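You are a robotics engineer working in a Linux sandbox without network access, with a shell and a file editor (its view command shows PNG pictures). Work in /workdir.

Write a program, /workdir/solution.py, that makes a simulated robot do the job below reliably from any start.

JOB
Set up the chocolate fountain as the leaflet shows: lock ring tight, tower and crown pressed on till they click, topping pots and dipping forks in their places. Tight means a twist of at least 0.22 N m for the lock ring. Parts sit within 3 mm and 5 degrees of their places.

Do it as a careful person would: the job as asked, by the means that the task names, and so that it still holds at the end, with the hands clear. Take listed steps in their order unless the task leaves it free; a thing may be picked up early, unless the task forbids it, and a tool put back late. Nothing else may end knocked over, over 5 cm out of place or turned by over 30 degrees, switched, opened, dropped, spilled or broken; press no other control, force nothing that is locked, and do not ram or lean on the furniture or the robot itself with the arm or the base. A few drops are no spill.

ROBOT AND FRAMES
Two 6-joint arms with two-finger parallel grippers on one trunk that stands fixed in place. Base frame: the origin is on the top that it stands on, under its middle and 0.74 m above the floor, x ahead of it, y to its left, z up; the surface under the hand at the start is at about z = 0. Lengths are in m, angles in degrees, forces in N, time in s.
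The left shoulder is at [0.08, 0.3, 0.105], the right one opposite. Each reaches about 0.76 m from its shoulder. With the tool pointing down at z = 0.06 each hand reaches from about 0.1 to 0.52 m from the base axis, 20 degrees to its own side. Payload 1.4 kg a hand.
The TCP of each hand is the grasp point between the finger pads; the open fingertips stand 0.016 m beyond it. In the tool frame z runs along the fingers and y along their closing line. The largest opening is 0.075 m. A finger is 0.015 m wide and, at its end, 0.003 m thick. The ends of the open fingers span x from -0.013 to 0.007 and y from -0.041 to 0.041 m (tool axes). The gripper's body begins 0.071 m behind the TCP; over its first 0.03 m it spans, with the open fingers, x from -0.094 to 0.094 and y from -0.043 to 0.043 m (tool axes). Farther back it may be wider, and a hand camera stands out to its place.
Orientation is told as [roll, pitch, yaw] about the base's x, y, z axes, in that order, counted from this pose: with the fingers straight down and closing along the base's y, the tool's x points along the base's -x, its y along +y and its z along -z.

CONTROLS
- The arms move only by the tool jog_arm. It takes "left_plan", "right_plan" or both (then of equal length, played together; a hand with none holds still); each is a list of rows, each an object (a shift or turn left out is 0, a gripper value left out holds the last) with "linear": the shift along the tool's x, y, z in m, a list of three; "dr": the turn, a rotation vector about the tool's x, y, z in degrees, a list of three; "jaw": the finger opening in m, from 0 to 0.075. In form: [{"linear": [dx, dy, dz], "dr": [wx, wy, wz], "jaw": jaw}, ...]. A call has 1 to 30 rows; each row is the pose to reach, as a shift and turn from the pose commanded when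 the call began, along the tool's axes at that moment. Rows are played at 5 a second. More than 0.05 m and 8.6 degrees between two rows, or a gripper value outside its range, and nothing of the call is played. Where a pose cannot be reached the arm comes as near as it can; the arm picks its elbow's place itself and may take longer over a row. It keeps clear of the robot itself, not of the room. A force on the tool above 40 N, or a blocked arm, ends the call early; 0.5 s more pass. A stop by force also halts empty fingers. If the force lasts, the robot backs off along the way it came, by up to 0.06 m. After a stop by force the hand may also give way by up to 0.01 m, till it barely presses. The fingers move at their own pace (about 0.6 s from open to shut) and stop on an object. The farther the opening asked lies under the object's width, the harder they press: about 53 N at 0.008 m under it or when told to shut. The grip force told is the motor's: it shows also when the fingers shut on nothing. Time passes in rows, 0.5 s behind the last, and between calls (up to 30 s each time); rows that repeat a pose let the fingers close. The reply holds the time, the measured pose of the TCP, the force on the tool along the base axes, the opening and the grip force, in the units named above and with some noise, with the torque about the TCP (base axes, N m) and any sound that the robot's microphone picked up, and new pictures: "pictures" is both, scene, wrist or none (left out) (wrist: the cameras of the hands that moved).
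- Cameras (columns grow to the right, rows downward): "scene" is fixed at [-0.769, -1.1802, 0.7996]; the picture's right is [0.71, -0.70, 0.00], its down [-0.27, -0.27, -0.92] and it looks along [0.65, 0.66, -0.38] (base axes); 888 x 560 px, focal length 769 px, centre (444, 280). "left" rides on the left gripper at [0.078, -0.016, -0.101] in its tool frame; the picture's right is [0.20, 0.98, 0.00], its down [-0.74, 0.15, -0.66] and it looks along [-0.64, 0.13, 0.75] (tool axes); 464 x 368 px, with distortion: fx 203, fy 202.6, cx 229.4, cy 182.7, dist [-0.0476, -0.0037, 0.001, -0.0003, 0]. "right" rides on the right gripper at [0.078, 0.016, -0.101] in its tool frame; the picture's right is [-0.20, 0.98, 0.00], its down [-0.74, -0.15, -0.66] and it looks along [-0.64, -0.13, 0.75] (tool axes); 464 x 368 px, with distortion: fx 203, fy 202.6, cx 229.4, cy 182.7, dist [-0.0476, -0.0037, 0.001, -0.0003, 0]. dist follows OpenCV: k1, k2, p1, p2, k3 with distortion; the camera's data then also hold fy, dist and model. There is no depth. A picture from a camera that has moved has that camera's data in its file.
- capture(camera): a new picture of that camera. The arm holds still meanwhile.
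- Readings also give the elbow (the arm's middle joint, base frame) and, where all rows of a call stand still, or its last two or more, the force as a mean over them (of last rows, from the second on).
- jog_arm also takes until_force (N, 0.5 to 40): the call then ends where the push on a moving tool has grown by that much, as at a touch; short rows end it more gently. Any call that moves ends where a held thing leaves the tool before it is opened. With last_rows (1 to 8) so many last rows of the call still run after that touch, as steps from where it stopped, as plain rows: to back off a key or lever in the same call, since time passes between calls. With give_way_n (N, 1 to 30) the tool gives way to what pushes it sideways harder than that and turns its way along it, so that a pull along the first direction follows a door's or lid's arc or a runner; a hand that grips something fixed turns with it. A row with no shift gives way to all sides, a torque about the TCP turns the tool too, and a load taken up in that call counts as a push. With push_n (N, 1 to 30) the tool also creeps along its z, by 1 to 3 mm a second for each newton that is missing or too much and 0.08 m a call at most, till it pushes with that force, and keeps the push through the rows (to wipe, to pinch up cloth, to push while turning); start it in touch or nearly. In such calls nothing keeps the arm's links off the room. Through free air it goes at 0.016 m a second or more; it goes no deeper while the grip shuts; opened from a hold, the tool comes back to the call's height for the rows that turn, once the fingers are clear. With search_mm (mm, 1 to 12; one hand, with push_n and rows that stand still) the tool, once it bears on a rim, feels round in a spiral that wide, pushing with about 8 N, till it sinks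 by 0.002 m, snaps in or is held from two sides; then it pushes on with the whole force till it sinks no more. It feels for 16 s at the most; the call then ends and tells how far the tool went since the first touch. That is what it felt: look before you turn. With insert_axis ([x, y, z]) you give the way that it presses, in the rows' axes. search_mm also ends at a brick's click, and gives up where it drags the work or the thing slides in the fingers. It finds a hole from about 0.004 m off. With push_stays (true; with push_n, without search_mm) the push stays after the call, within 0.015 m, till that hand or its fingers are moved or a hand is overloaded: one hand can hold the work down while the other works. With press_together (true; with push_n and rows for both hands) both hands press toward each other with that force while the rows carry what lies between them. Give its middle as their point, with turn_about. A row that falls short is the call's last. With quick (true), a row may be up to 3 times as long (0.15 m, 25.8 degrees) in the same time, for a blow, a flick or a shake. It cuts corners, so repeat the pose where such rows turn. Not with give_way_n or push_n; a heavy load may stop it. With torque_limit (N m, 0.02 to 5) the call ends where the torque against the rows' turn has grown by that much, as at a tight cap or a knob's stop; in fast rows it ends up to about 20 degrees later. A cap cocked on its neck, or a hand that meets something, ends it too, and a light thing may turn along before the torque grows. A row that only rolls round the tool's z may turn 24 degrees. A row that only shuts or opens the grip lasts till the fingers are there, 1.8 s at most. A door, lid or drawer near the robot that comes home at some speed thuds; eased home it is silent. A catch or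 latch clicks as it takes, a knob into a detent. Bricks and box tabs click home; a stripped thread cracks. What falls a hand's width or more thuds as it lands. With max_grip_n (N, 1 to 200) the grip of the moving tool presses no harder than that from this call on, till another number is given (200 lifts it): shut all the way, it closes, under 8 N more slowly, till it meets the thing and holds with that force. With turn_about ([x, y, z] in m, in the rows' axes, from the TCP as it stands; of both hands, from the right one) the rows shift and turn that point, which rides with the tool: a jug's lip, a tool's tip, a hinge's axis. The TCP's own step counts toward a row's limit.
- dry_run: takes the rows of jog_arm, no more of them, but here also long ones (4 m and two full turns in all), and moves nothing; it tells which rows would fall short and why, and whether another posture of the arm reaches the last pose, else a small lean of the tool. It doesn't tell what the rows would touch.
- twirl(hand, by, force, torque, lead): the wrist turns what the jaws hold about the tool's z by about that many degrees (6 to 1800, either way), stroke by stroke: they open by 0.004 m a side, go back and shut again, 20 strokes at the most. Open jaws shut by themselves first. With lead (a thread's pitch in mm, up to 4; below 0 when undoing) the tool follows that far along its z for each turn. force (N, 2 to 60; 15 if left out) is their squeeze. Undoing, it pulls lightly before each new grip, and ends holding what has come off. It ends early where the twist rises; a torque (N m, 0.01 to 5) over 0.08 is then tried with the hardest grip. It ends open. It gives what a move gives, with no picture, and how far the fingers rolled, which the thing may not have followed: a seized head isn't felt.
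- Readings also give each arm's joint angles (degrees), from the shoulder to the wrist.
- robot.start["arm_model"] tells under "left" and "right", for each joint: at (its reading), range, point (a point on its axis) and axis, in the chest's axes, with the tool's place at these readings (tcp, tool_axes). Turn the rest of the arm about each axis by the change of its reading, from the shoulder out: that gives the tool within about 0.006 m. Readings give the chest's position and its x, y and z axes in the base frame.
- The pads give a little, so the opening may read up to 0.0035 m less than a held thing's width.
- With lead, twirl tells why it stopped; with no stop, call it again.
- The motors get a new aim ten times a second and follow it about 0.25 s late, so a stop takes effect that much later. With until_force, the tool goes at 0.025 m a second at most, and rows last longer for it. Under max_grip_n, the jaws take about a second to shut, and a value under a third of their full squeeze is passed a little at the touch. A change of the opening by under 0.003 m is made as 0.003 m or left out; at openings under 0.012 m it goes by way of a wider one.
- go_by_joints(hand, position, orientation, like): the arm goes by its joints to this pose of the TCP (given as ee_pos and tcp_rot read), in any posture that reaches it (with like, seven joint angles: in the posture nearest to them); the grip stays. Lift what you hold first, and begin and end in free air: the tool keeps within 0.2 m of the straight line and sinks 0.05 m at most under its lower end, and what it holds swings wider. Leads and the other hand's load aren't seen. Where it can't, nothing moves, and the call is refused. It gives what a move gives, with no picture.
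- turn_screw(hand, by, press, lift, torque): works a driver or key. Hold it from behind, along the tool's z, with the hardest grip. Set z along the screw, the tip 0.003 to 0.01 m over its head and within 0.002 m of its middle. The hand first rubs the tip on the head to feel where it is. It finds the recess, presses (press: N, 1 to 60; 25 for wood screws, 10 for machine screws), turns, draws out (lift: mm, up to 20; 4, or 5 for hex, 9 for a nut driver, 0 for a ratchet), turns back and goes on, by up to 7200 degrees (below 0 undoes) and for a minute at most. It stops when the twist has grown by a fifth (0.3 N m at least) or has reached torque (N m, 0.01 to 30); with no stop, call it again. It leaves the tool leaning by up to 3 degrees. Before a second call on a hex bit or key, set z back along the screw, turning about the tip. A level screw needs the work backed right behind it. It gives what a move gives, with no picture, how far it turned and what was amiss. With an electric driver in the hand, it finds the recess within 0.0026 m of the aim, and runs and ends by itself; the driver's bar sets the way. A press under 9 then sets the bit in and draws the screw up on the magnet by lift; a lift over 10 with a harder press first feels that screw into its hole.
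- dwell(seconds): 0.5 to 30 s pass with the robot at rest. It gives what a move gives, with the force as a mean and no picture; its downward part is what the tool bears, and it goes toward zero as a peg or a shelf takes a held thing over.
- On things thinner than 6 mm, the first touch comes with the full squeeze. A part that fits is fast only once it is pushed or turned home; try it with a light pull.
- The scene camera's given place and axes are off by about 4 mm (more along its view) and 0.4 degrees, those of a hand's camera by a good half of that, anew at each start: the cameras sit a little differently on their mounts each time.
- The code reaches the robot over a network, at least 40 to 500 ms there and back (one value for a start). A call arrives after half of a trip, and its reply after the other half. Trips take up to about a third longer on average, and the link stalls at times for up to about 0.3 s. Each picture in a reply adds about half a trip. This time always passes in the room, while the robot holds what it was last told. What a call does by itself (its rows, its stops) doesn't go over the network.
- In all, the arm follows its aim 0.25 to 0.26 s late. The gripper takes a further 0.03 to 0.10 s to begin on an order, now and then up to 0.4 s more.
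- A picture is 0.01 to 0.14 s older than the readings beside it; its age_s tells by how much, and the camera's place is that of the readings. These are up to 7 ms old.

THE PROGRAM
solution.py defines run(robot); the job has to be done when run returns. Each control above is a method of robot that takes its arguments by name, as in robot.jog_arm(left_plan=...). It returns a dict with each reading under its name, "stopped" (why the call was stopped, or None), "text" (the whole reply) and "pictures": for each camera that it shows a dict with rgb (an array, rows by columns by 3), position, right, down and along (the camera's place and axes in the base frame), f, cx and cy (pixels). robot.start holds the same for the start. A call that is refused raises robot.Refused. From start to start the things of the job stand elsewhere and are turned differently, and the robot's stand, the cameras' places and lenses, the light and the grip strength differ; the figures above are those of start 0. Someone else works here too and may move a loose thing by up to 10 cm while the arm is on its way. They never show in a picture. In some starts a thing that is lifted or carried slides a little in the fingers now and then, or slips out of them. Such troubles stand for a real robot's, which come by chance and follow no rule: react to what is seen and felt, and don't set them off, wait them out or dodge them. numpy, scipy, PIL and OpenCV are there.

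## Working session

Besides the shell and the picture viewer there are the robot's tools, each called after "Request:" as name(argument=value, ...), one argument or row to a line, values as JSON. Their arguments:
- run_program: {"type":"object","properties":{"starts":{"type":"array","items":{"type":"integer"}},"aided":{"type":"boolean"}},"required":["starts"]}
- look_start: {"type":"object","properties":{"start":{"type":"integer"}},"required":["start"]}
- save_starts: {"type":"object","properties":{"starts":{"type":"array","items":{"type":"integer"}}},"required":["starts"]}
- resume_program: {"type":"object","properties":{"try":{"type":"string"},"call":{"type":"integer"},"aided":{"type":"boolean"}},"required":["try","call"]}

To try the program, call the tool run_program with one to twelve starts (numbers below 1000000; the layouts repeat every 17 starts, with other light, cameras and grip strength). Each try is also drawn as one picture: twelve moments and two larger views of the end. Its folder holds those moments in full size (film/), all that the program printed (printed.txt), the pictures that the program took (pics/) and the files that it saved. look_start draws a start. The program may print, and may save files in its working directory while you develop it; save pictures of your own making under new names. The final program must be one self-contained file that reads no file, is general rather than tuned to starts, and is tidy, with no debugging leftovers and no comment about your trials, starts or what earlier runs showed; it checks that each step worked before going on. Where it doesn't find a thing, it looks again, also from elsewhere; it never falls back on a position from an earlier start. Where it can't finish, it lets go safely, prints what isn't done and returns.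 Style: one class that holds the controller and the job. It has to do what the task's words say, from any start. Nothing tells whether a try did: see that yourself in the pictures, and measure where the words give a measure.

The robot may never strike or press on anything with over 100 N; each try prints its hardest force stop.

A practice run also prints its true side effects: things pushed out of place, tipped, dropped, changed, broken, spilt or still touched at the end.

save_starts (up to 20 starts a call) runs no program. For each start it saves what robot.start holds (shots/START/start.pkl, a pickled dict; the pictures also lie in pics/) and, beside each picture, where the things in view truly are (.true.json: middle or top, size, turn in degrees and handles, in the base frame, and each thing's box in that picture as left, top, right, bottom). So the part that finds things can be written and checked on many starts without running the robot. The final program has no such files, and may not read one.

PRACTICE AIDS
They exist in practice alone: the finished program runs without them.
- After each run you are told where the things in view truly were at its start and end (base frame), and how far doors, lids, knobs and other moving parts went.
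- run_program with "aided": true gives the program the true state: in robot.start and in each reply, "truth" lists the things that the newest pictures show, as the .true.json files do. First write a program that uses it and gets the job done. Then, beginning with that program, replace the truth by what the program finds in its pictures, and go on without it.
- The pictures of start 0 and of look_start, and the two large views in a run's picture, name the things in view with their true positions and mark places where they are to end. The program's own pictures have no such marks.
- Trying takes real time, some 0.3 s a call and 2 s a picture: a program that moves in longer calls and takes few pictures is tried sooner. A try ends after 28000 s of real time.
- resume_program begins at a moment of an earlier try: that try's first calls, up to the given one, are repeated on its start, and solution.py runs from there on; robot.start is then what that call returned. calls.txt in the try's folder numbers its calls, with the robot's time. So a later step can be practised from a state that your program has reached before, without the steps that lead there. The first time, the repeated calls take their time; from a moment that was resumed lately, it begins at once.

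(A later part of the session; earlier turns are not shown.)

```bash
cd /workdir; cat src/f_motion.py
```

```text
    # ---- Clearance and paths ----

    @staticmethod
    def finger_balls(gap):
        """Both fingers as balls (x, y, z, radius) in the tool's frame."""
        balls = []
        for z, back, thick in FINGER[:-1]:
            r = thick / 2
            balls += [(x, side * (gap / 2 + r), min(z, FINGER[0][0] - r), r) for side in (-1, 1)
                      for x in np.linspace(back + r, FINGER_EDGE - r, 3 + (z < -5) + 2 * (z < -40))]
        return np.array(balls)

    def hand_balls(self, hand, gap):
        """The hand as balls (x, y, z, radius) in the tool's frame; the camera's is the last."""
        lens = self.mount[hand] @ shift(0, 0, -14)
        body = [(x, y, -74, 13) for x in np.linspace(-82, -6, 5) for y in np.linspace(-32, 32, 4)]
        body += [(-84, 0, -96, 17)] + [(-44, 0, z, 31) for z in (-100, -125, -150, -175)]
        body += [(*p, 7) for p in np.linspace((-5, 0, -123), lens[:3, 3], 6)[:-1]] + [(*lens[:3, 3], 18)]
        return np.vstack([self.finger_balls(gap), body])

    @staticmethod
    def arm_balls(frames):
        """The upper arm, the forearm and the wrist's motors as centres and radii."""
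        shoulder, elbow, wrist = (frame[..., None, :3, 3] for frame in frames[:3])
        shares = np.linspace(0, 1, 7)[:, None]
        motor = carry(frames[3], np.array([(-42.0, 0, 0), (-65, 0, 0)]))
        centres = np.concatenate([shoulder + shares * (elbow - shoulder), elbow + shares * (wrist - elbow), motor], -2)
        return centres, np.r_[np.full(14, 42.0), 37, 37]

    def floor(self, points):
        """The height of the board or of the table under these points."""
        return BOARD * (abs(points - self.board)[..., :2] < np.add(BOARD_HALF, self.board_doubt)).all(-1)

    def fixed_gap(self, points):
        """The distance from the leaflet behind the board, the cloths at its ends and the forks' holder."""
        x, y, z = np.moveaxis(points - self.board, -1, 0)
        leaflet = np.maximum((192 - x) * cos(30) + z * sin(30), np.maximum(abs(y) - 215, z - 270))
        right_cloth = np.maximum(np.maximum(y + 440, z - 120), x - 110)
        left_cloth = np.maximum(np.maximum(455 - y, z - 55), x - 120)
        holder = np.maximum(np.maximum(abs(x - 137) - 20, abs(y + 360) - 60), z - 38)
        peg = np.maximum(np.hypot(x - PEG[0], y - PEG[1]) - 3, z - 23)
        return np.min([leaflet, right_cloth, left_cloth, holder, peg], 0) - self.board_doubt

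    def things_gap(self, points, names):
        """The distance of points in the room from the nearest of these things."""
        flat = points.reshape(-1, 3)
        gaps = np.full(len(flat), float(FAR))
        for name in names:
            model, pose = self.model[name], self.pose(name)
            near = np.flatnonzero(norm(flat - carry(pose, model.middle[None])) < model.extent + FAR)
            gaps[near] = np.minimum(gaps[near], self.gap(name, carry(inverse(pose), flat[near])))
        return gaps.reshape(points.shape[:-1])

    def sight(self, eyes, point, but):
        """How far the lines from these eyes to a point pass from all things but one."""
        rays = point + (eyes - point) * np.linspace(0.15, 0.9, 10)[:, None, None]
        return self.things_gap(rays, [name for name in self.anchor if name != but]).min(0)

    def clearance(self, hand, q, *args, **options):
        return self.clearances(hand, q, *args, **options).min(1)

    def clearances(self, hand, q, opening=None, load=None, beside=None):
        """For each row of joints: the room over the table, from fixtures, things and the robot, and of the joints.

        `load` holds the points of a carried thing in the tool's frame. With the `opening` of
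        a grip, the fingers' ends are meant to come close to things. The other arm is where
        it stands now, or at the joints `beside`.
        """
        frames = self.links(hand, q)
        balls = self.hand_balls(hand, opening or self.opening(hand))
        if load is not None:
            balls = np.vstack([np.c_[load, np.zeros(len(load))], balls])
        arm, arm_radii = self.arm_balls(frames)
        centres = np.concatenate([arm[:, 7:], carry(frames[-1], balls[:, :3])], 1)
        radii = np.r_[arm_radii[7:], balls[:, 3]]
        other = OTHER[hand]
        names = [name for name in self.anchor if name != self.held(hand)]
        unseen = max([BOARD + self.model[name].height for name in SHAPES if name not in self.anchor] + [48])
        height = centres[..., 2] - (self.floor(centres) if opening else unseen)
        gaps = np.array([height, self.fixed_gap(centres), self.things_gap(centres, names)]) - radii
        if opening:
            tips, fingers = balls[:, 2] >= 0, balls[:, 2] > -62
            gaps[..., -len(balls):] = gaps[..., -len(balls):] * (1 + fingers + tips) + 12 * tips

        robot = to_segment(centres, *MAST) - 55
        for side in SIDE.values():
            robot = np.minimum(robot, to_segment(centres, (60, 300 * side, 0), (60, 300 * side, 100)) - 80)
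        shoulder, along = arm[:, :1], arm[:, 6:7] - arm[:, :1]
        share = np.clip(((centres[:, 7:] - shoulder) * along).sum(-1) / UPPER_ARM ** 2, 0, 1)
        robot[:, 7:] = np.minimum(robot[:, 7:], norm(centres[:, 7:] - shoulder - share[..., None] * along) - 62)
        far = self.links(other, self.joints(other) if beside is None else beside)
        spine = [frame[:3, 3] for frame in far] + [carry(far[3], np.array([[-65.0, 0, 0]]))[0]]
        spine += list(carry(far[4], np.array([(-44.0, 0, -65), self.mount[other][:3, 3]])))
        for a, b, width in ((0, 1, 70), (1, 2, 70), (2, 6, 65), (3, 5, 60), (6, 4, 80), (6, 7, 45)):
            robot = np.minimum(robot, to_segment(centres, spine[a], spine[b]) - width)
        return np.c_[gaps.min(2).T, 4 * (robot - radii).min(1), 10 * (self.joint_room(hand, q) - 1)]

    def load(self, hand):
        """Points all over the thing that a hand holds, in the tool's frame."""
        name = self.held(hand)
        return carry(inverse(self.pose(hand)) @ self.pose(name), self.model[name].skin) if name else None

    def route(self, hand, goal, boldness):
        """Joint waypoints to the goal through free air, keeping a carried thing about as upright as it is."""
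        start, load, name = self.joints(hand), self.load(hand), self.held(hand)
        ends, margins = np.array([start, goal]), 14 - boldness * np.array([12, 2, 2, 0, 0])
        spare = self.clearances(hand, ends, load=load) - 1.5
        in_hand = inverse(self.pose(hand)) @ self.pose(name) if name else np.eye(4)
        tipping = lean(self.links(hand, ends)[-1] @ in_hand).max() + 12 + 2 * boldness if name else 180

        def passable(q):
            need = np.minimum(spare + norm(q[:, None] - ends)[..., None] * (0.2, 0.7, 0.7, 0.5, 0.5), margins).min(1)
            clear = (self.clearances(hand, q, load=load) >= need).all(1)
            return clear & (lean(self.links(hand, q)[-1] @ in_hand) <= tipping)

        def free(a, b):
            return passable(np.linspace(a, b, int(abs(b - a).max() / 1.5) + 2)).all()

        if free(start, goal):
            return [goal]
        shares = self.random.choice([0, 0, 1, 1, 0.25, 0.5, 0.75], size=(12000, 1))
        noise = self.random.normal(size=(12000, 6)) * self.random.uniform(0.2, 2, (12000, 1))
        targets = start + shares * (goal - start) + noise * (15, 15, 15, 15, 15, 25)
        if tipping < 45:
            carried = self.links(hand, targets)[-1] @ in_hand
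            upright = shift(*carried[:, :3, 3].T) @ turn('z', atan(carried[:, 1, 0], carried[:, 0, 0]))
            tilts = twist(self.random.normal(size=targets.shape) * (0, 0, 0, 5, 5, 0))
            targets = self.solve(hand, upright @ tilts @ inverse(in_hand))
        targets = targets[self.joint_room(hand, targets) > 1][:2500]
        rest, waypoints = self.connect(ends, targets[passable(targets)][:500], passable), [start]
        while rest:
            skipped = next((index for index in range(len(rest) - 1, 0, -1) if free(waypoints[-1], rest[index])), 0)
            waypoints, rest = waypoints + [rest[skipped]], rest[skipped + 1:]
        return waypoints[1:] or None

    @staticmethod
    def connect(ends, targets, passable):
        """Grows a tree from each end, toward the targets and toward the other tree; gives the path where they meet."""
        trees = [[[end]] for end in ends]
        for count, aims in enumerate(np.array_split(targets, len(targets) // 13 + 1)):
            leads = None
            for side in (count % 2, 1 - count % 2):
                tips = np.array([branch[-1] for branch in trees[side]])
                nearest = norm((aims[:, None] - tips) * (1, 1, 1, 0.6, 0.6, 0.4)).argmin(1)
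                steps = aims - tips[nearest]
                shares = np.minimum(1, (45 if leads else 22) / (abs(steps).max(1) + 1e-9))
                lines = tips[nearest] + np.linspace(0, shares[:, None] * steps, 25 if leads else 13)[1:]
                reached = passable(lines.reshape(-1, 6)).reshape(len(lines), -1).cumprod(0).sum(0)
                grown = {i: trees[side][nearest[i]] + [lines[reached[i] - 1, i]] for i in np.flatnonzero(reached)}
                for i, branch in grown.items() if leads else ():
                    if shares[i] == 1 and reached[i] == len(lines):
                        path = branch + leads[i][-2::-1]
                        return (path[::-1] if side else path)[1:]
                leads = list(grown.values())
                if not leads:
                    break
                trees[side] += leads
                aims = np.array([branch[-1] for branch in leads])
        return []

    # ---- Moving ----

    def take_reply(self, reply):
        self.reading.update({key: value for key, value in reply.items() if key.startswith(tuple(SIDE))})
        self.sounds += str(reply.get('heard', ''))

    def play(self, hand, poses, jaw=None, **options):
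        """Commands poses in the motors' terms; tells whether all of them were played."""
        if jaw is not None:
            self.jaw[hand] = float(np.clip(jaw, 0, OPEN))
        path = [self.aim[hand]]
        for pose in poses:
            step = untwist(inverse(path[-1]) @ pose)
            count = 1 + int(max(norm(step[:3]) / 48, norm(step[3:]) / 8.3))
            path += list(path[-1] @ twist(np.linspace(0, step, count + 1)[1:]))
        for first in range(1, len(path), 30):
            part = np.array(path[first:first + 30])
            rows = [{'linear': (step[:3] / 1000).tolist(), 'dr': step[3:].tolist(), 'jaw': self.jaw[hand] / 1000}
                    for step in untwist(inverse(self.aim[hand]) @ part)]
            reply = self.robot.jog_arm(**{hand + '_plan': rows}, **options)
            self.take_reply(reply)
            self.aim[hand] = part[-1]
            if reply['stopped'] or any('out of reach' in key for key in reply):
                self.aim[hand] = self.read_pose(hand)
                self.lag[hand], self.give[hand] = np.zeros((2, 6))
                return False
        return True

    def follow(self, hand, waypoints, pace=40.0, **options):
        """Plays a path of joint waypoints, easing in and out."""
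        corners = [self.told_joints(hand, self.aim[hand]), *waypoints]
        poses = self.chain(hand, np.vstack([np.linspace(a, b, 150) for a, b in zip(corners, corners[1:])]))[-1]
        steps = untwist(inverse(poses[:-1]) @ poses[1:])
        rows = np.r_[0, np.cumsum(np.maximum(norm(steps[:, :3]) / pace, norm(steps[:, 3:]) / 7))]
        strides = np.arange(int(rows[-1]) + 3)
        strides = np.cumsum(np.minimum(np.minimum(strides, strides[::-1]) + 1, 3) / 3)
        chosen = np.minimum(np.searchsorted(rows, strides / strides[-1] * rows[-1]), len(poses) - 1)
        return self.play(hand, [*poses[chosen], poses[-1]], **options)

    def travel(self, hand, goal):
        """Goes to these joints through free air; tells whether it got there."""
        for boldness in range(4):
            waypoints = self.route(hand, goal, boldness)
            if waypoints:
                self.lag[hand], self.give[hand] = np.zeros((2, 6))
                return self.follow(hand, waypoints, 30.0 if self.held(hand) else 40.0)
        return False

    def aimed(self, hand):
        """The true pose that the tool is being drawn to."""
        return self.links(hand, self.told_joints(hand, nudge(self.aim[hand], -self.lag[hand])) - self.give[hand])[-1]

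    def trace(self, hand, tools, push=0.0, **options):
        """Takes the tool through true poses, one a row, while it bears straight down with `push` newtons."""
        q = self.solve(hand, np.array(tools))
        heights = self.chain(hand, q[:, None] + np.vstack([np.zeros(6), 0.01 * np.eye(6)]))[-1][..., 2, 3]
        levers = np.degrees(heights[:, 1:] - heights[:, :1]) / 10
        give = -GIVE * levers * np.reshape(push, (-1, 1))
        self.give[hand] = give[-1]
        return self.play(hand, nudge(self.chain(hand, q + give)[-1], self.lag[hand]), **options)

    def glide(self, hand, tool, pace=12.0, **options):
        """Takes the tool straight to a true pose."""
        start = self.aimed(hand)
        step = untwist(inverse(start) @ tool)
        shares = np.linspace(0, 1, 2 + int(max(norm(step[:3]) / pace, norm(step[3:]) / 4)))[1:, None]
        return self.trace(hand, start @ twist(shares * step), **options)

    def settle(self, hand, tool, within=0.8):
        """Glides in free air and makes up for the joints' lag; tells whether the tool got near."""
        for _ in range(3):
            if not self.glide(hand, tool):
                return False
            miss = norm(self.pose(hand)[:3, 3] - tool[:3, 3])
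            aim, read = self.aim[hand], self.read_pose(hand)
            lag = np.r_[aim[:3, 3] - read[:3, 3], untwist(aim @ inverse(read))[3:]]
            self.lag[hand] += 0.8 * (lag - self.lag[hand])
            if miss < within:
                break
        return miss < within + 3

    def grip(self, hand, opening, **options):
        """Moves the fingers alone."""
        self.play(hand, [self.aim[hand]] * 3, opening, **options)

    def viewpoints(self, hand, target, distances, slants=(0, 55), count=3000):
        """Joint rows from which the camera has the target in the clear part of its picture."""
        uniform = lambda low, high: self.random.uniform(low, high, count)
        cameras = (shift(*target) @ turn('z', uniform(0, 360)) @ turn('y', 180 + uniform(*slants))
                   @ shift(0, 0, -uniform(*distances)) @ turn('z', uniform(0, 360))
                   @ turn('y', uniform(-15, 15)) @ turn('x', uniform(-26, -16)))
        q = self.solve(hand, cameras @ inverse(self.mount[hand]))
        q = q[self.joint_room(hand, q) > 4]
        return q[self.clearance(hand, q, load=self.load(hand)) > 22] if len(q) else q
```

```bash
cd /workdir; cat src/g_find.py
```

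```text
    # ---- Finding things ----

    def visit(self, hand, options, cost):
        """Goes to the cheapest reachable row of joints and takes a picture there."""
        for q in options[np.argsort(cost)[:4]]:
            if self.travel(hand, q):
                return self.look(hand)
        return None

    def look_closer(self, hand, name):
        """Takes a picture of a thing from a new viewpoint near it, if there is one."""
        options = self.viewpoints(hand, self.middle(name), (130, 220))
        eyes = (self.links(hand, options)[-1] @ self.mount[hand])[:, :3, 3]
        hidden = self.sight(eyes, self.middle(name), name) < 8
        return self.visit(hand, options, abs(norm(options - self.joints(hand)) - 40) + 100 * hidden)

    def spot_base(self, view):
        """Seeks the base at each large pink patch of a picture, at any heading."""
        _, _, boxes, middles = cv2.connectedComponentsWithStats(np.uint8(self.colour_map(view, 'pink') > 0.5))
        camera, lens, best = self.camera(view), view.lens, None
        for patch in 1 + np.argsort(-boxes[1:, cv2.CC_STAT_AREA])[:3]:
            ray = camera[:3, :3] @ [*((middles[patch] - (lens['cx'], lens['cy'])) / lens['f']), 1]
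            x, y, _ = camera[:3, 3] + ray * (60 - camera[2, 3]) / min(ray[2], -0.1)
            if boxes[patch, cv2.CC_STAT_AREA] < 600 or abs(y) > 330:
                continue
            steps = np.mgrid[-28:29:4, -28:29:4].reshape(2, -1)
            poses = shift(x + steps[0], y + steps[1], BOARD) @ turn('z', np.arange(0, 360, 4.0))[:, None]
            seen = inverse(camera) @ poses
            merit = np.array([self.score(view, 'base', row[len(row) // 2], row, 3) for row in seen])
            for heading in np.argsort(-merit.max(1))[:5]:
                pose = poses[heading, merit[heading].argmax()]
                self.suppose('base', pose, (30, 30, 0.05, 0.02, 0.02, 5))
                fit = self.locate(view, 'base')
                if fit and (best is None or fit.share > best[0].share):
                    best = fit, pose
        self.anchor.pop('base', None)
        if best is None or best[0].share < 0.45:
            return False
        self.suppose('base', best[1], (30, 30, 0.05, 0.02, 0.02, 5))
        self.absorb(view, 'base', best[0])
        return True

    def find_base(self, hand):
        """Looks for the base from one viewpoint after another."""
        for target in ((240, 10, 50), (240, 100, 50), (240, -80, 50), (330, 10, 50)):
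            options = self.viewpoints(hand, target, (300, 380), (0, 35))
            view = self.visit(hand, options, norm(options - self.joints(hand)))
            if view and self.spot_base(view):
                return True
        return False

    def calibrate(self, hand, count=8):
        """Learns an arm's errors from pictures of the base in widely differing postures; gives these pictures."""
        options = self.viewpoints(hand, self.pose('base')[:3, 3] + (0, 0, 40), (210, 330), (0, 60), 12000)
        chosen, views = [np.argmin(norm(options - self.joints(hand)))], []
        while len(chosen) < count:
            chosen.append(np.argmax(norm((options[:, None] - options[chosen]) * (1, 1, 1, 1, 1, 0.5)).min(1)))
        while chosen:
            index = min(chosen, key=lambda i: norm(options[i] - self.joints(hand)))
            chosen.remove(index)
            view = self.visit(hand, options[[index]], [0])
            if view and self.observe(view, 'base'):
                views.append(view)
        return views

    def sample(self, view, image, points):
        """An image's values where these points of the room are seen, and how much each counts."""
        local = carry(inverse(self.camera(view)), points)
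        pixels = self.project(view, local)
        return self.pick_pixels(image, pixels), self.pick_pixels(view.free, pixels) * (300 / norm(local)) ** 4

    def find_board(self, views):
        """Takes the wood's colour from behind the base, and lays the board where the pictures show most of it."""
        behind = self.pose('base')[:3, 3] + np.mgrid[90:200:10, -200:201:10, 0:1].reshape(3, -1).T
        for hand in SIDE:
            samples = [self.sample(view, view.image, behind) for view in views if view.hand == hand]
            self.wood[hand] = np.median(self.hues(np.vstack([rgb[weight > 0] for rgb, weight in samples])), 0)
        grid = np.moveaxis(np.mgrid[0:800:4, -720:720:4, BOARD:BOARD + 1][..., 0], 0, -1)
        wood, total = 0, 0.05
        for view in views:
            view.maps.clear()
            fits, weight = self.sample(view, self.colour_map(view, 'wood'), grid)
            wood, total = wood + (fits - 0.45) * weight, total + weight
        merit = cv2.blur(wood / total, (BOARD_HALF[1] // 2, BOARD_HALF[0] // 2), borderType=cv2.BORDER_CONSTANT)
        self.board = grid[np.unravel_index(merit.argmax(), merit.shape)] * (1, 1, 0)

    def park(self, hand):
        return norm(self.joints(hand) - PARKED) < 5 or self.travel(hand, PARKED)

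    def make_way(self, hand):
        """Parks the other arm."""
        self.witness = None
        return self.park(OTHER[hand])

    def quality(self, view, cameras, points):
        """How poorly each camera pose shows each point, in mm of an upright view's distance."""
        around = np.array([(0, 0, 0), (18, 0, 0), (-18, 0, 0), (0, 18, 0), (0, -18, 0)])
        local = carry(inverse(cameras), (points + around[:, None]).reshape(-1, 3))
        local = local.reshape(local.shape[:-2] + (5, -1, 3))
        shows = self.pick_pixels(view.free, self.project(view, local)).all(-2)
        above = np.maximum(cameras[..., 2, 3, None] - points[:, 2], 1)
        return np.where(shows, norm(local[..., 0, :, :]) ** 2 / above, np.inf)

    def survey(self, hand, points, most=11):
        """Takes pictures from above till each point shows well in several of them."""
        last = self.look(hand)
        targets = points[self.random.choice(len(points), 30)]
        options = np.vstack([self.viewpoints(hand, target, (170, 300), (0, 45), 500) for target in targets])[:900]
        worth = lambda view, cameras: np.clip((600 - self.quality(view, cameras, points)) / 300, 0, 1)
        shown = np.array([worth(last, camera) for camera in self.links(hand, options)[-1] @ self.mount[hand]])
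        wanted, views = np.ones(len(points)), []
        while len(views) < most and len(options) and (shown @ wanted).max() > 0.012 * len(points):
            gain = shown @ wanted
            view = self.visit(hand, options, norm(options - self.joints(hand)) / 1500 - gain / gain.max())
            if view is None:
                break
            self.observe(view, 'base')
            views.append(view)
            wanted *= 1 - 0.8 * worth(view, self.camera(view))
            fresh = norm(options - view.q) > 15
            options, shown = options[fresh], shown[fresh]
        return views

    def sweep(self, cells):
        """Surveys these cells of the table, low and high, each with the hand on its side."""
        across = cells[:, 1] if len(cells) > 60 else np.full(len(cells), cells[:, 1].mean())
        views = []
        for hand, side in reversed(SIDE.items()):
            own = cells[side * across > 0]
            if len(own) and self.make_way(hand):
                views += self.survey(hand, np.vstack([np.c_[own, np.full(len(own), z)] for z in (20.0, 95.0)]))
        return views

    def cells(self, beyond):
        """The middles of 40 mm cells that cover the board and so much round it."""
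        x, y = np.add(BOARD_HALF, beyond)
        return self.board[:2] + np.mgrid[20 - x:x:40, 20 - y:y:40].reshape(2, -1).T

    def best_views(self, views, points, count):
        """For each point, the pictures that show it best: near, steep and clear of the hand."""
        costs = np.array([self.quality(view, camera, points) for view, camera in views]).T
        return [[views[i] for i in np.argsort(row)[:count] if row[i] < 900] for row in costs]

    def attitudes(self, name, fallen):
        """The ways a thing may rest with its middle over the origin, each with its spread.

        A fallen thing lies on its side if it's tall; a flat one is cocked or sits on something else.
        """
        middle = self.model[name].middle
        if fallen and name in LYING:
            tip, height = LYING[name]
            return [(shift(0, 0, BOARD + height) @ turn('z', heading) @ turn('y', tip) @ shift(*-middle),
                     (4, 4, 1.5, 2, 2, 5)) for heading in range(0, 360, 8)]
        if fallen:
            tilts = [np.eye(4)] + [turn('z', side) @ turn('y', 18) for side in range(0, 360, 60)]
            return [(shift(0, 0, BOARD + 9 + middle[2]) @ tilt @ shift(*-middle), (5, 5, 6, 7, 7, 0.1))
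                    for tilt in tilts]
        if name == 'auger':
            return [(shift(0, 0, BOARD) @ turn('z', spin), (3, 3, 0.7, 1, 1, 25)) for spin in range(0, 360, 60)]
        if name in SEATS:
            return [(shift(0, 0, BOARD - 1), (6, 6, 3, 8, 8, 0.1))]
        if name in HOLES:
            return [(shift(0, 0, BOARD + 5), (3, 3, 0.7, 5, 5, 0.1))]
        return [(shift(0, 0, BOARD), (3, 3, 0.7, 0.5, 0.5, 0.1))]

    def candidates(self, name, views, cells, fallen):
        """The likeliest distinct poses of a thing in these cells."""
        model, attitudes, found = self.model[name], self.attitudes(name, fallen), []
        others = [other for other in self.anchor if self.bearer[other] not in SIDE]
        if fallen and name not in LYING:
            others = ['base']
        taken = [(self.middle(other), self.model[other].radius) for other in others]
        steps = np.mgrid[-18:20:4, -18:20:4, 0:1].reshape(3, -1).T
        centres = np.c_[cells, np.full(len(cells), carry(attitudes[0][0], model.spots)[:, 2].mean())]
        for centre, chosen in zip(centres, self.best_views(views, centres, 4)):
            middles = centre + steps
            room = np.min([self.things_gap(middles, others), self.fixed_gap(middles) + 2 * self.board_doubt,
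                           *(norm(middles - at) - 0.7 * radius for at, radius in taken)], 0)
            middles = middles[room > 0.7 * model.radius]
            if not (len(middles) and chosen):
                continue
            cores = [self.sample(view, self.colour_map(view, model.colour), middles)[0] for view, _ in chosen]
            for attitude, spread in attitudes if np.mean(cores, 0).max() > 0.2 else ():
                poses = shift(middles[:, 0], middles[:, 1], self.floor(middles) - BOARD) @ attitude
                seen = [inverse(camera) @ poses for _, camera in chosen]
                tint = np.mean([self.tint(view, name, row) for (view, _), row in zip(chosen, seen)], 0)
                if tint.max() > 0.3:
                    best = tint > 0.7 * tint.max()
                    merit = np.mean([self.score(view, name, row[tint.argmax()], row[best], 2)
                                     for (view, _), row in zip(chosen, seen)], 0)
                    found.append((merit.max(), poses[best][merit.argmax()], spread))
        distinct = []
        for _, pose, spread in sorted(found, key=lambda entry: -entry[0])[:200]:
            if all(norm(pose[:3, 3] - other[:3, 3]) > 12 for other, _ in distinct):
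                distinct.append((pose, spread))
        return distinct[:4 + len(attitudes) // 8]

    def try_pose(self, name, views, pose, spread):
        """How well the pictures bear out a thing near this pose, and the pose that fits best."""
        kept = self.state.copy(), self.spread.copy(), dict(self.anchor)
        self.suppose(name, pose, spread)
        merits = []
        for view, _ in self.best_views(views, carry(pose, self.model[name].spots).mean(0)[None], 4)[0]:
            self.loosen(view.hand, 0)
            fit = self.locate(view, name)
            if fit:
                if not merits:
                    self.unsettle(name, (15, 15, 0, 0, 0, 0))
                merits.append(fit.share * min(1, 0.3 + self.tint(view, name, fit.seen))
                              + 0.2 * self.contrast(view, name, fit.seen) - 0.004 * fit.surprise)
                self.absorb(view, name, fit)
        pose = self.pose(name)
        self.state, self.spread, self.anchor = kept
        return sum(merits) / (len(merits) + 0.3), pose

    def adopt(self, name, views, guesses, least, bearer=None):
        """Keeps the guess of a thing's pose that the pictures bear out best, if that is well enough."""
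        tries = [(*self.try_pose(name, views, pose, spread), spread) for pose, spread in guesses]
        merit, pose, spread = max(tries, key=lambda entry: entry[0], default=(0, None, None))
        if merit > least:
            self.suppose(name, pose, spread, bearer)
        return merit > least

    def search(self, name, views, cells):
        """Seeks a thing on the table in these pictures, and keeps it if it's there."""
        for view in views:
            view.maps.clear()
        views = [(view, self.camera(view)) for view in views]
        least = 0.3 if name in HOLES else 0.38
        guesses = self.candidates(name, views, cells, False)
        return (self.adopt(name, views, guesses, least + 0.14)
                or self.adopt(name, views, guesses + self.candidates(name, views, cells, True), least))

    def search_base(self, name):
        """Seeks a thing in its place, or caught above it, straight or cocked."""
        way, middle, place = PLACES[name], self.model[name].middle, self.place(name)
        tilts = [np.eye(4)] + [turn('z', side) @ turn('y', tilt) for side in range(0, 360, 60) for tilt in (14, 30)]
        poses = [place @ shift(*middle) @ up(gate - 5, tilt) @ shift(*-middle) for gate in way.gates for tilt in tilts]
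        guesses = [(place, (2, 2, 3, 2, 2, 30)), (self.last_seen[name], (3, 3, 3, 4, 4, 10))]
        hand = 'left' if place[1, 3] > 0 else 'right'
        points = carry(place, middle + np.mgrid[-10:11:20, -10:11:20, 0:way.gates[0]:5].reshape(3, -1).T)
        views = [(view, self.camera(view)) for view in self.make_way(hand) and self.survey(hand, points, 4) or ()]
        caught = [(pose, (3, 3, 4, 7, 7, 10)) for pose in poses]
        return views and (self.adopt(name, views, guesses, 0.45, 'base')
                          or self.adopt(name, views, guesses + caught, 0.39, 'base'))

    def forget(self, name):
        """Gives up the estimate of a thing that isn't where it should be."""
        self.last_seen[name] = self.pose(name)
        del self.anchor[name]
        self.bearer[name] = None

    def find(self, name):
        """Looks anew for a thing: where it was, round there, then all over the board and round it."""
        areas = [self.cells(30), self.cells(150)]
        if name in self.last_seen:
            was = self.last_seen[name][:2, 3]
            if norm(was - self.place(name)[:2, 3]) < 40 and self.search_base(name):
                return True
            areas.insert(0, areas[1][norm(areas[1] - was) < 150])
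        return (any(self.search(name, self.sweep(cells), cells) for cells in areas)
                or name in self.last_seen and self.search_base(name))
```

```bash
cd /workdir; tail -5 runs/041_start12/printed.txt; ls runs/041_start12 runs/041_start12/film; sed 's/  */ /g' runs/041_start12/dev.txt | sed -n '/medium tier perch/,/yellow fork/p' | cut -c1-220 | head -90
```

```text
runs/041_start12:
calls.txt
ck_119.pkl
ck_195.pkl
ck_208.pkl
ck_245.pkl
ck_314.pkl
ck_346.pkl
ck_361.pkl
ck_411.pkl
ck_441.pkl
ck_472.pkl
ck_509.pkl
ck_522.pkl
ck_605.pkl
ck_618.pkl
ck_665.pkl
ck_677.pkl
ck_91.pkl
dev.txt
film
film.png
pics
printed.txt
routes.pkl
solution.py
views.pkl

runs/041_start12/film:
00_0s.png
01_47s.png
02_95s.png
03_123s.png
04_189s.png
05_303s.png
06_425s.png
07_612s.png
08_840s.png
09_993s.png
10_1159s.png
11_1352s.png
[359] DROP medium tier perch [ 91.3 -336.2 61.5] lean 0.5 true [ 95 -336 63] 1
[361] FORGET medium tier [ 92.1 -337.5 62.8] lean 0.1 true [ 103 -331 35] 17
[361] CK find medium tier t=756 wall 1553 cpu 219 rss 326 free 2104
[375] SEARCH medium tier 71/52 4s 
[375] fetch medium tier False ('right', 21, 30, 42.2)
[386] gap 41.8 42.2 [-2.5 -0.1 0.2 -0. -0.3 -0.3]
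[392] post left -1.0 [ 33.1 -26.1 119.9 52.5 73.5 55.6]
[399] align 0.5 0.2 0.1 [ -0.5 0. 217.7] lean 0.1 true [ 0 0 218] 0
[402] sink 48 [ 2.6 45.8 0.6] [0.4, 0.7, 0.6] [ -1.6 -1.9 204.3] lean 0.6 true [ -1 -2 205] 1
[407] align 0.5 0.7 0.2 [ -0.5 -0. 192.2] lean 0.2 true [ 0 0 193] 0
[411] released [0.69, 0.26]
[411] INSTALL medium tier True [ -0. 0. 158.5] lean 0.0 true [ 0 0 159] 0
[411] CK medium tier t=844 wall 1698 cpu 238 rss 326 free 2083
[411] fetch small tier False ('right', 24, 30, 37.4)
[422] gap 36.4 37.4 [-0.9 -0.5 -0.3 -0.1 -0.1 0.3]
[427] post left -1.0 [ 30.3 -31.6 116.3 51.1 68. 54.5]
[434] align 0.5 -0.9 0.1 [ 1.7 -0.7 219.7] lean 14.1 true [ 2 0 220] 14
[437] hook [ 1.8 14. 1.4] [0.9, 0.3, 0.9] [ -0.9 -1.2 203.5] lean 1.4 true [ -1 -1 204] 1
[441] released [0.73, 0.37]
[441] INSTALL small tier True [ -0. 0. 189.5] lean 0.0 true [ 0 -1 190] 0
[441] CK small tier t=898 wall 1784 cpu 250 rss 326 free 2057
[441] fetch crown False ('left', 23, 35, 49)
[450] gap 47.6 49 [-0.3 -1.2 0.5 0.1 0.1 0.1]
[455] post right -1.0 [ 21.4 -46.2 121.1 49.9 67.7 50.2]
[462] align 0.6 -0.3 0.4 [ -0.6 0. 229.6] lean 0.4 true [ 0 0 230] 0
[465] sink 1 [0.7 0.3 0.6] [1.1, 0.3, 1.8] [ -0.3 -0.4 218.1] lean 0.6 true [ 0 -1 219] 0
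[467] !! jog_arm None {'heard': 'snap'}
[467] pressed 16 snapsnap [-2.7, 4.1, 14.1] [ 1.6 0.6 2.5 -0.5 0.1 0.5]
[472] released [0.72, 0.71]
[472] INSTALL crown True [ -0. 0. 217.8] lean 0.0 true [ 0 0 218] 0
[472] CK crown t=955 wall 1891 cpu 268 rss 326 free 1818
[472] fetch yellow fork False ('right', 23, 15, 12)
```

```bash
cd /workdir; cat dev/t60.py; cat dev/t61.py; sed -n 1,225p src/d_init.py
```

```text
from off import *
CASES=[('040_start0',691,'teal fork'),('040_start1',530,'yellow fork'),('040_start1',748,'red fork'),('040_start5',620,'red fork'),('040_start7',562,'yellow fork')]
def case(run,n,name):
    import glob
    folder=glob.glob(f'/workdir/runs/{run}')[0]; d=fresh(0); d.folder=folder; d.say=print
    cks=sorted(int(f.split('ck_')[1][:-4]) for f in glob.glob(folder+'/ck_*.pkl')); restore(d,max(c for c in cks if c<=n))
    if name not in d.anchor: d.suppose(name,d.last_seen[name],(2,2,1,1,1,2))
    return d
if __name__=='__main__':
  for run,n,name in CASES:
    d=case(run,n,name); P=d.pose(name); way=PLACES[name]
    print(run,name,'tip',P[:3,3]-d.board,'axis',(100*P[:3,2]).round(),'board',d.board,'place',d.place(name)[:3,3])
    for hand in SIDE:
        print(' ',hand,[(round(atan(g.pose[0,2],-g.pose[2,2])),round(max(d.best_spin(hand,name,P,g)[0],-99)),round(max(d.best_spin(hand,name,d.place(name),g,(way.end,way.clear))[0],-99))) for g in GRIPS[name]])
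from t60 import *
import sys
rng=np.random.default_rng(int(sys.argv[1]))
if sys.argv[2]=='cases':
    for run,n,name in CASES+[('040_start6',222,'auger'),('040_start3',557,'teal fork')]:
        d=case(run,n,name); t0=time.process_time(); c=d.plan(name)
        print(run,name,c and (c.hand,round(atan(c.grip.pose[0,2],-c.grip.pose[2,2])),np.round(c.ratings).tolist()),d.detour,round(time.process_time()-t0,1),flush=True)
else:
  for k in range(int(sys.argv[3])):
    if sys.argv[2]=='fork':
        run,n,name=CASES[k%len(CASES)]; d=case(run,n,name); at0=d.board+(137,-340,0); sd=(55,70,0)
    else:
        name='auger'; run,n=[('040_start6',222),('040_start0',205),('040_start1',225),('040_start3',230),('040_start5',220)][k%5]; d=case(run,n,name); at0=d.board+PEG; sd=(50,50,0)
    while 1:
        m=at0+rng.normal(size=3)*sd; A=d.attitudes(name,True); P=shift(m[0],m[1],d.floor(m)-BOARD)@A[rng.integers(len(A))][0]
        pts=carry(P,d.model[name].skin)
        if min(d.fixed_gap(pts).min()+6,d.things_gap(pts,[o for o in d.anchor if o!=name]).min())>1: break
    d.suppose(name,P,np.zeros(6)); t0=time.process_time(); c=d.plan(name); first=c or d.choices(name,P)
    g=carry(P,np.array([[0,0,84. if name in HOLES else 114]]))
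    print(run[-1],(g[0]-d.board)[:2].round(),round(atan(P[1,2],P[0,2])),f'fix {d.fixed_gap(g)[0]+6:.0f} th {d.things_gap(g,[o for o in d.anchor if o!=name])[0]:.0f}',c and (c.hand,round(atan(c.grip.pose[0,2],-c.grip.pose[2,2])),np.round(c.ratings).tolist()),d.detour,'' if c else f'NONE first {len(first)}',round(time.process_time()-t0),flush=True)


class Fountain:
    """The controller and the job."""

    def __init__(self, robot):
        self.robot = robot
        self.reading = dict(robot.start)
        self.random = np.random.default_rng(0)
        self.model = {name: self.build(**shape) for name, shape in SHAPES.items()}
        self.aim = {hand: self.read_pose(hand) for hand in SIDE}
        self.mount = {hand: inverse(self.aim[hand]) @ self.told_camera(robot.start['pictures'][hand])
                      for hand in SIDE}
        self.jaw = dict.fromkeys(SIDE, OPEN)
        self.lag = {hand: np.zeros(6) for hand in SIDE}
        self.give = {hand: np.zeros(6) for hand in SIDE}
        self.anchor, self.bearer, self.last_seen, self.hold = {}, {}, {}, {}
        self.tries, self.uses = Counter(), Counter()
        self.board, self.board_doubt = np.array([345.0, 30, 0]), 50.0
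        self.wood = dict.fromkeys(SIDE, np.float32([0.21, -0.32]))
        self.sounds, self.detour, self.witness, self.taken_from = '', False, None, None
        self.slot, size = {}, 0
        for name in [*SIDE, *SHAPES]:
            count = len(ARM_MEAN) if name in SIDE else 6
            self.slot[name], size = np.arange(size, size + count), size + count
        self.scale = {name: size + index for index, name in enumerate(SHAPES)}
        self.state = np.zeros(size + len(SHAPES))
        self.spread = np.diag(np.r_[np.zeros(size + 1), np.full(len(SHAPES) - 1, SCALE_SPREAD ** 2)])
        self.posture = {hand: self.joints(hand) for hand in SIDE}
        for hand in SIDE:
            self.state[self.slot[hand]] = ARM_MEAN
            self.reset(self.slot[hand], np.diag(ARM_SPREAD ** 2))

    # ---- Kinematics ----

    def read_pose(self, hand):
        """The tool's pose as the motors tell it."""
        roll, pitch, yaw = self.reading[hand + '_tcp_rot']
        place = 1000 * np.array(self.reading[hand + '_ee_pos'])
        return shift(*place) @ turn('z', yaw) @ turn('y', pitch) @ turn('x', roll) @ turn('y', 180)

    def opening(self, hand):
        return 1000 * self.reading[hand + '_finger_gap']

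    def joints(self, hand):
        return self.told_joints(hand, self.read_pose(hand))

    @staticmethod
    def chain(hand, q, foot=np.eye(4)):
        """The frames of the shoulder, the elbow, the two wrist joints and the tool."""
        side = SIDE[hand]
        q = np.moveaxis(np.asarray(q, float), -1, 0)
        shoulder = shift(60, 300 * side, 105) @ foot @ turn('z', -side * q[0]) @ shift(20, 0, 0)
        elbow = shoulder @ turn('y', q[1]) @ shift(0, 0, UPPER_ARM)
        wrist = elbow @ turn('y', q[2] - ELBOW_BEND) @ shift(0, 0, FOREARM)
        swivel = wrist @ turn('y', q[3] + ELBOW_BEND) @ shift(0, 0, WRIST)
        tool = swivel @ turn('x', side * (90 - q[4])) @ turn('z', -side * q[5]) @ shift(*TCP)
        return shoulder, elbow, wrist, swivel, tool

    @staticmethod
    def told_joints(hand, tool):
        """The joint angles at which the motors would tell these tool poses."""
        side = SIDE[hand]
        x, y, z = np.moveaxis((tool @ shift(*np.negative(TCP)))[..., :3, 3] - (60, 300 * side, 105), -1, 0)
        heading = atan(y, x)
        local = turn('z', -heading) @ tool
        pitch = atan(local[..., 0, 2], local[..., 2, 2]) % 360
        swivel = np.degrees(np.arcsin(np.clip(local[..., 1, 2], -1, 1)))
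        out, rise = np.hypot(x, y) - 20 - WRIST * sin(pitch), z - WRIST * cos(pitch)
        bend = (out ** 2 + rise ** 2 - UPPER_ARM ** 2 - FOREARM ** 2) / (2 * UPPER_ARM * FOREARM)
        bend = np.degrees(np.arccos(np.clip(bend, -1, 1)))
        shoulder = atan(out, rise) - atan(FOREARM * sin(bend), UPPER_ARM + FOREARM * cos(bend))
        elbow = bend + ELBOW_BEND
        return np.stack([-side * heading, shoulder, elbow, pitch - shoulder - elbow, 90 + side * swivel,
                         -side * atan(local[..., 1, 0], local[..., 1, 1])], -1)

    def links(self, hand, q, state=None):
        """Where the arm's frames truly are at these readings."""
        errors = (self.state if state is None else state)[..., self.slot[hand]]
        q = np.asarray(q, float)
        pitch = q[..., 1:4].sum(-1)
        wrist = (0.98 + 0.6 * sin(q[..., 4])) * sin(pitch)
        elbow = wrist + 4.57 * sin(q[..., 1] + q[..., 2] - ELBOW_BEND)
        loads = np.stack([elbow + 7.9 * sin(q[..., 1]), elbow, wrist, 0.6 * cos(pitch) * -cos(q[..., 4])], -1)
        true = q + errors[..., OFFSETS]
        true[..., 1:5] += errors[..., SAG] * loads
        *frames, tool = self.chain(hand, true, twist(errors[..., FOOT]))
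        return (*frames, tool @ twist(errors[..., REST]))

    def solve(self, hand, tool):
        """The readings at which the tool truly has these poses."""
        q = self.told_joints(hand, tool)
        for _ in range(3):
            q = self.told_joints(hand, self.chain(hand, q)[-1] @ inverse(self.links(hand, q)[-1]) @ tool)
        return q

    def joint_room(self, hand, q):
        """How far the joints are from their limits, both as read and truly, and the wrist from above the foot."""
        offsets = self.state[self.slot[hand]][OFFSETS]
        room = np.minimum(q + np.minimum(offsets, 0) - JOINT_LOW, JOINT_HIGH - q - np.maximum(offsets, 0)).min(-1)
        out = sin(np.cumsum(q[..., 1:4], -1) - (0, ELBOW_BEND, 0)) @ (UPPER_ARM, FOREARM, WRIST)
        return np.minimum(room, out / 4)

    # ---- Shape models ----

    @staticmethod
    def build(outline, colour, extras=(), boxes=(), helix=None, prongs=0):
        """A thing's edges, its surfaces and its distance fields. Prongs aren't round, so they give no edges."""
        curves, normals, cones, sides, fields = [], [], [], [], []
        for body, (x, y) in [(outline, (0, 0)), *extras]:
            corners = np.array(body, float)
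            steps = np.roll(corners, -1, 0) - corners
            ways = steps / norm(steps)[:, None]
            for (r, z), (dr, dz), way, before in zip(corners, steps, ways, np.roll(ways, 1, 0)):
                if r > 2:
                    around = np.linspace(0, 360, int(6.3 * r))
                    curves.append(np.c_[x + r * cos(around), y + r * sin(around), z + 0 * around])
                    faces = np.array([way, before if way @ before > cos(38) else -way])
                    normals.append(carry(turn('z', around[1:]), np.c_[faces[:, 1], (0, 0), -faces[:, 0]]))
                if r + dr / 2 > 0:
                    cones.append((x, y, r, z, dr, dz or 0.01))
                if dz > 1.5:
                    shares = np.arange(1, np.hypot(dr, dz) - 0.5) / np.hypot(dr, dz)
                    sides += [(x, y, r + dr * s, z + dz * s, dr / dz) for s in shares]
            solid = np.zeros((2 * int(corners[:, 1].max() + 2 * FAR), 2 * int(corners[:, 0].max() + FAR)), np.uint8)
            cv2.fillPoly(solid, [np.int32(np.round(2 * (corners + (0, FAR))))], 1)
            if body is outline:
                z, r = np.argwhere(solid).T / 2 - [[FAR], [0]]
                picks = np.searchsorted(np.cumsum(r), np.linspace(0, r.sum(), 42)[1:-1])
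                around = 137.5 * np.arange(40)
                spots = np.c_[r[picks] * cos(around), r[picks] * sin(around), z[picks]]
            if helix:
                solid[2 * (FAR + helix[1]):2 * (FAR + helix[2]), :int(2 * helix[0])] = 1
            fields.append(((x, y), cv2.distanceTransform(1 - solid, cv2.DIST_L2, 5) / 2 - 3.0 * solid))
        for (x0, y0, z0), (x1, y1, z1), trim in boxes:
            lines = [((x0 + trim, y, z1), (x1 - trim, y, z1)) for y in (y0, y1)]
            lines += [((x, y0 + trim, z1), (x, y1 - trim, z1)) for x in (x0, x1)]
            lines += [((x, y, z0), (x, y, z1)) for x in (x0, x1) for y in (y0, y1) if not trim]
            curves += [np.linspace(a, b, int(norm(np.subtract(b, a)) / 2)) for a, b in lines]
        if helix:
            r, low, high, pitch = helix
            z = np.arange(low, high, pitch / 6.3 / r)
            curves.append(np.c_[r * cos(360 * z / pitch), r * sin(360 * z / pitch), z])
        points = np.vstack([(c[1:] + c[:-1]) / 2 for c in curves])
        tangents = np.vstack([np.diff(c, axis=0) for c in curves])
        normals = np.vstack(normals)
        normals = np.vstack([normals, np.zeros((len(points) - len(normals), 2, 3))])
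        radius, height = np.max(outline, 0)
        middle = np.array([0, 0, height / 2])
        r, z = np.vstack(np.linspace(outline[:-1], outline[1:], 12)).T
        skin = np.vstack([points, *carry(turn('z', np.arange(0, 360, 6)), np.c_[r, 0 * r, z])])
        return SimpleNamespace(points=points, tangents=tangents / norm(tangents)[:, None], normals=normals,
                               cones=np.array(cones), sides=np.array(sides), boxes=[box[:2] for box in boxes],
                               helix=helix, prongs=prongs, fields=fields, spots=spots, colour=colour, radius=radius,
                               height=height, middle=middle, extent=norm(points - middle).max() + 5,
                               skin=thin(skin, 50 + int(2 * radius)))

    def gap(self, name, points):
        """The distance of points in a thing's frame from that thing, exact up to FAR."""
        model, gaps = self.model[name], []
        for (x, y), field in model.fields:
            row = np.clip(2 * (points[:, 2] + FAR) + 0.5, 0, field.shape[0] - 1)
            column = np.clip(2 * np.hypot(points[:, 0] - x, points[:, 1] - y) + 0.5, 0, field.shape[1] - 1)
            gaps.append(field[row.astype(int), column.astype(int)])
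        gaps += [norm(points - np.clip(points, low, high)) for low, high in model.boxes]
        return np.min(gaps, 0)

    def hides(self, name, points, eye):
        """Which points the thing hides from the eye, all in the thing's frame."""
        model = self.model[name]
        length = norm(eye - points)
        ray = (eye - points) / length[:, None]
        x, y, r, z, dr, dz = model.cones.T
        px, py, pz = points[:, :1] - x, points[:, 1:2] - y, points[:, 2:] - z
        wide, widening = r + pz * dr / dz, ray[:, 2:] * dr / dz
        a = ray[:, :1] ** 2 + ray[:, 1:2] ** 2 - widening ** 2 + 1e-12
        b = px * ray[:, :1] + py * ray[:, 1:2] - wide * widening
        square = b * b - a * (px * px + py * py - wide * wide)
        hidden = np.zeros(len(points), bool)
        for sign in (-1, 1):
            far = (sign * np.sqrt(np.maximum(square, 0)) - b) / a
            share = (pz + far * ray[:, 2:]) / dz
            hidden |= ((square > 0) & (far > 1.5) & (far < length[:, None]) & (share > 0) & (share < 1)).any(1)
        for low, high in model.boxes:
            one, other = (np.add(low, 0.4) - points) / (ray + 1e-9), (np.add(high, -0.4) - points) / (ray + 1e-9)
            enters, leaves = np.minimum(one, other).max(1), np.maximum(one, other).min(1)
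            hidden |= (enters < leaves) & (leaves > 0) & (enters < length)
        if model.helix:
            r, low, high, pitch = model.helix
            path = points[:, None] + np.linspace(1.5, 45, 30)[:, None] * ray[:, None]
            phase = np.floor(path[..., 2] / pitch - np.unwrap(np.arctan2(path[..., 1], path[..., 0])) / (2 * np.pi))
            within = (norm(path[..., :2]) < r) & (path[..., 2] > low) & (path[..., 2] < high)
            hidden |= (within[:, 1:] & (np.diff(phase) != 0)).any(1)
        return hidden

    def edges(self, name, seen, camera=None):
        """Points and tangents of the edges that show when the thing is at `seen` before a camera.

        Given the camera's pose, edges behind other things are left out too.
        """
        model = self.model[name]
        eye = inverse(seen)[:3, 3]
        stride = max(1, round(norm(eye - model.middle) / 160))
        x, y, r, z, slope = model.sides[::stride].T
        grazing = (r + slope * (eye[2] - z)) / (np.hypot(eye[0] - x, eye[1] - y) + 1e-9)
        facing = (model.normals[::stride] * (eye - model.points[::stride])[:, None]).sum(-1)
        rim = facing.prod(1) <= 0
        points, tangents = [model.points[::stride][rim]], [model.tangents[::stride][rim]]
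        for sign in (-1, 1):
            at = atan(eye[1] - y, eye[0] - x) + sign * np.degrees(np.arccos(np.clip(grazing, -1, 1)))
            points.append(np.c_[x + r * cos(at), y + r * sin(at), z][abs(grazing) < 0.98])
            tangents.append(np.c_[slope * cos(at), slope * sin(at), np.ones(len(z))][abs(grazing) < 0.98])
        points, tangents = np.vstack(points), np.vstack(tangents)
        shows = np.flatnonzero(~self.hides(name, points, eye) & (points[:, 2] >= model.prongs))
        local = carry(seen, points[shows])
        cells = np.floor(80 * local[:, :2] / np.maximum(local[:, 2:], 1)) @ (1, 100000)
        shows = shows[np.sort(np.unique(cells, return_index=True)[1])]
        points, tangents = points[shows], tangents[shows]
        for other in self.anchor if camera is not None else ():
            into = inverse(self.pose(other)) @ camera
            near = to_segment(self.model[other].middle, into[:3, 3], carry(into @ seen, model.middle[None])[0])
            if other != name and near < model.extent + self.model[other].extent:
                shows = ~self.hides(other, carry(into @ seen, points), into[:3, 3])
                points, tangents = points[shows], tangents[shows]
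        return points, tangents
```

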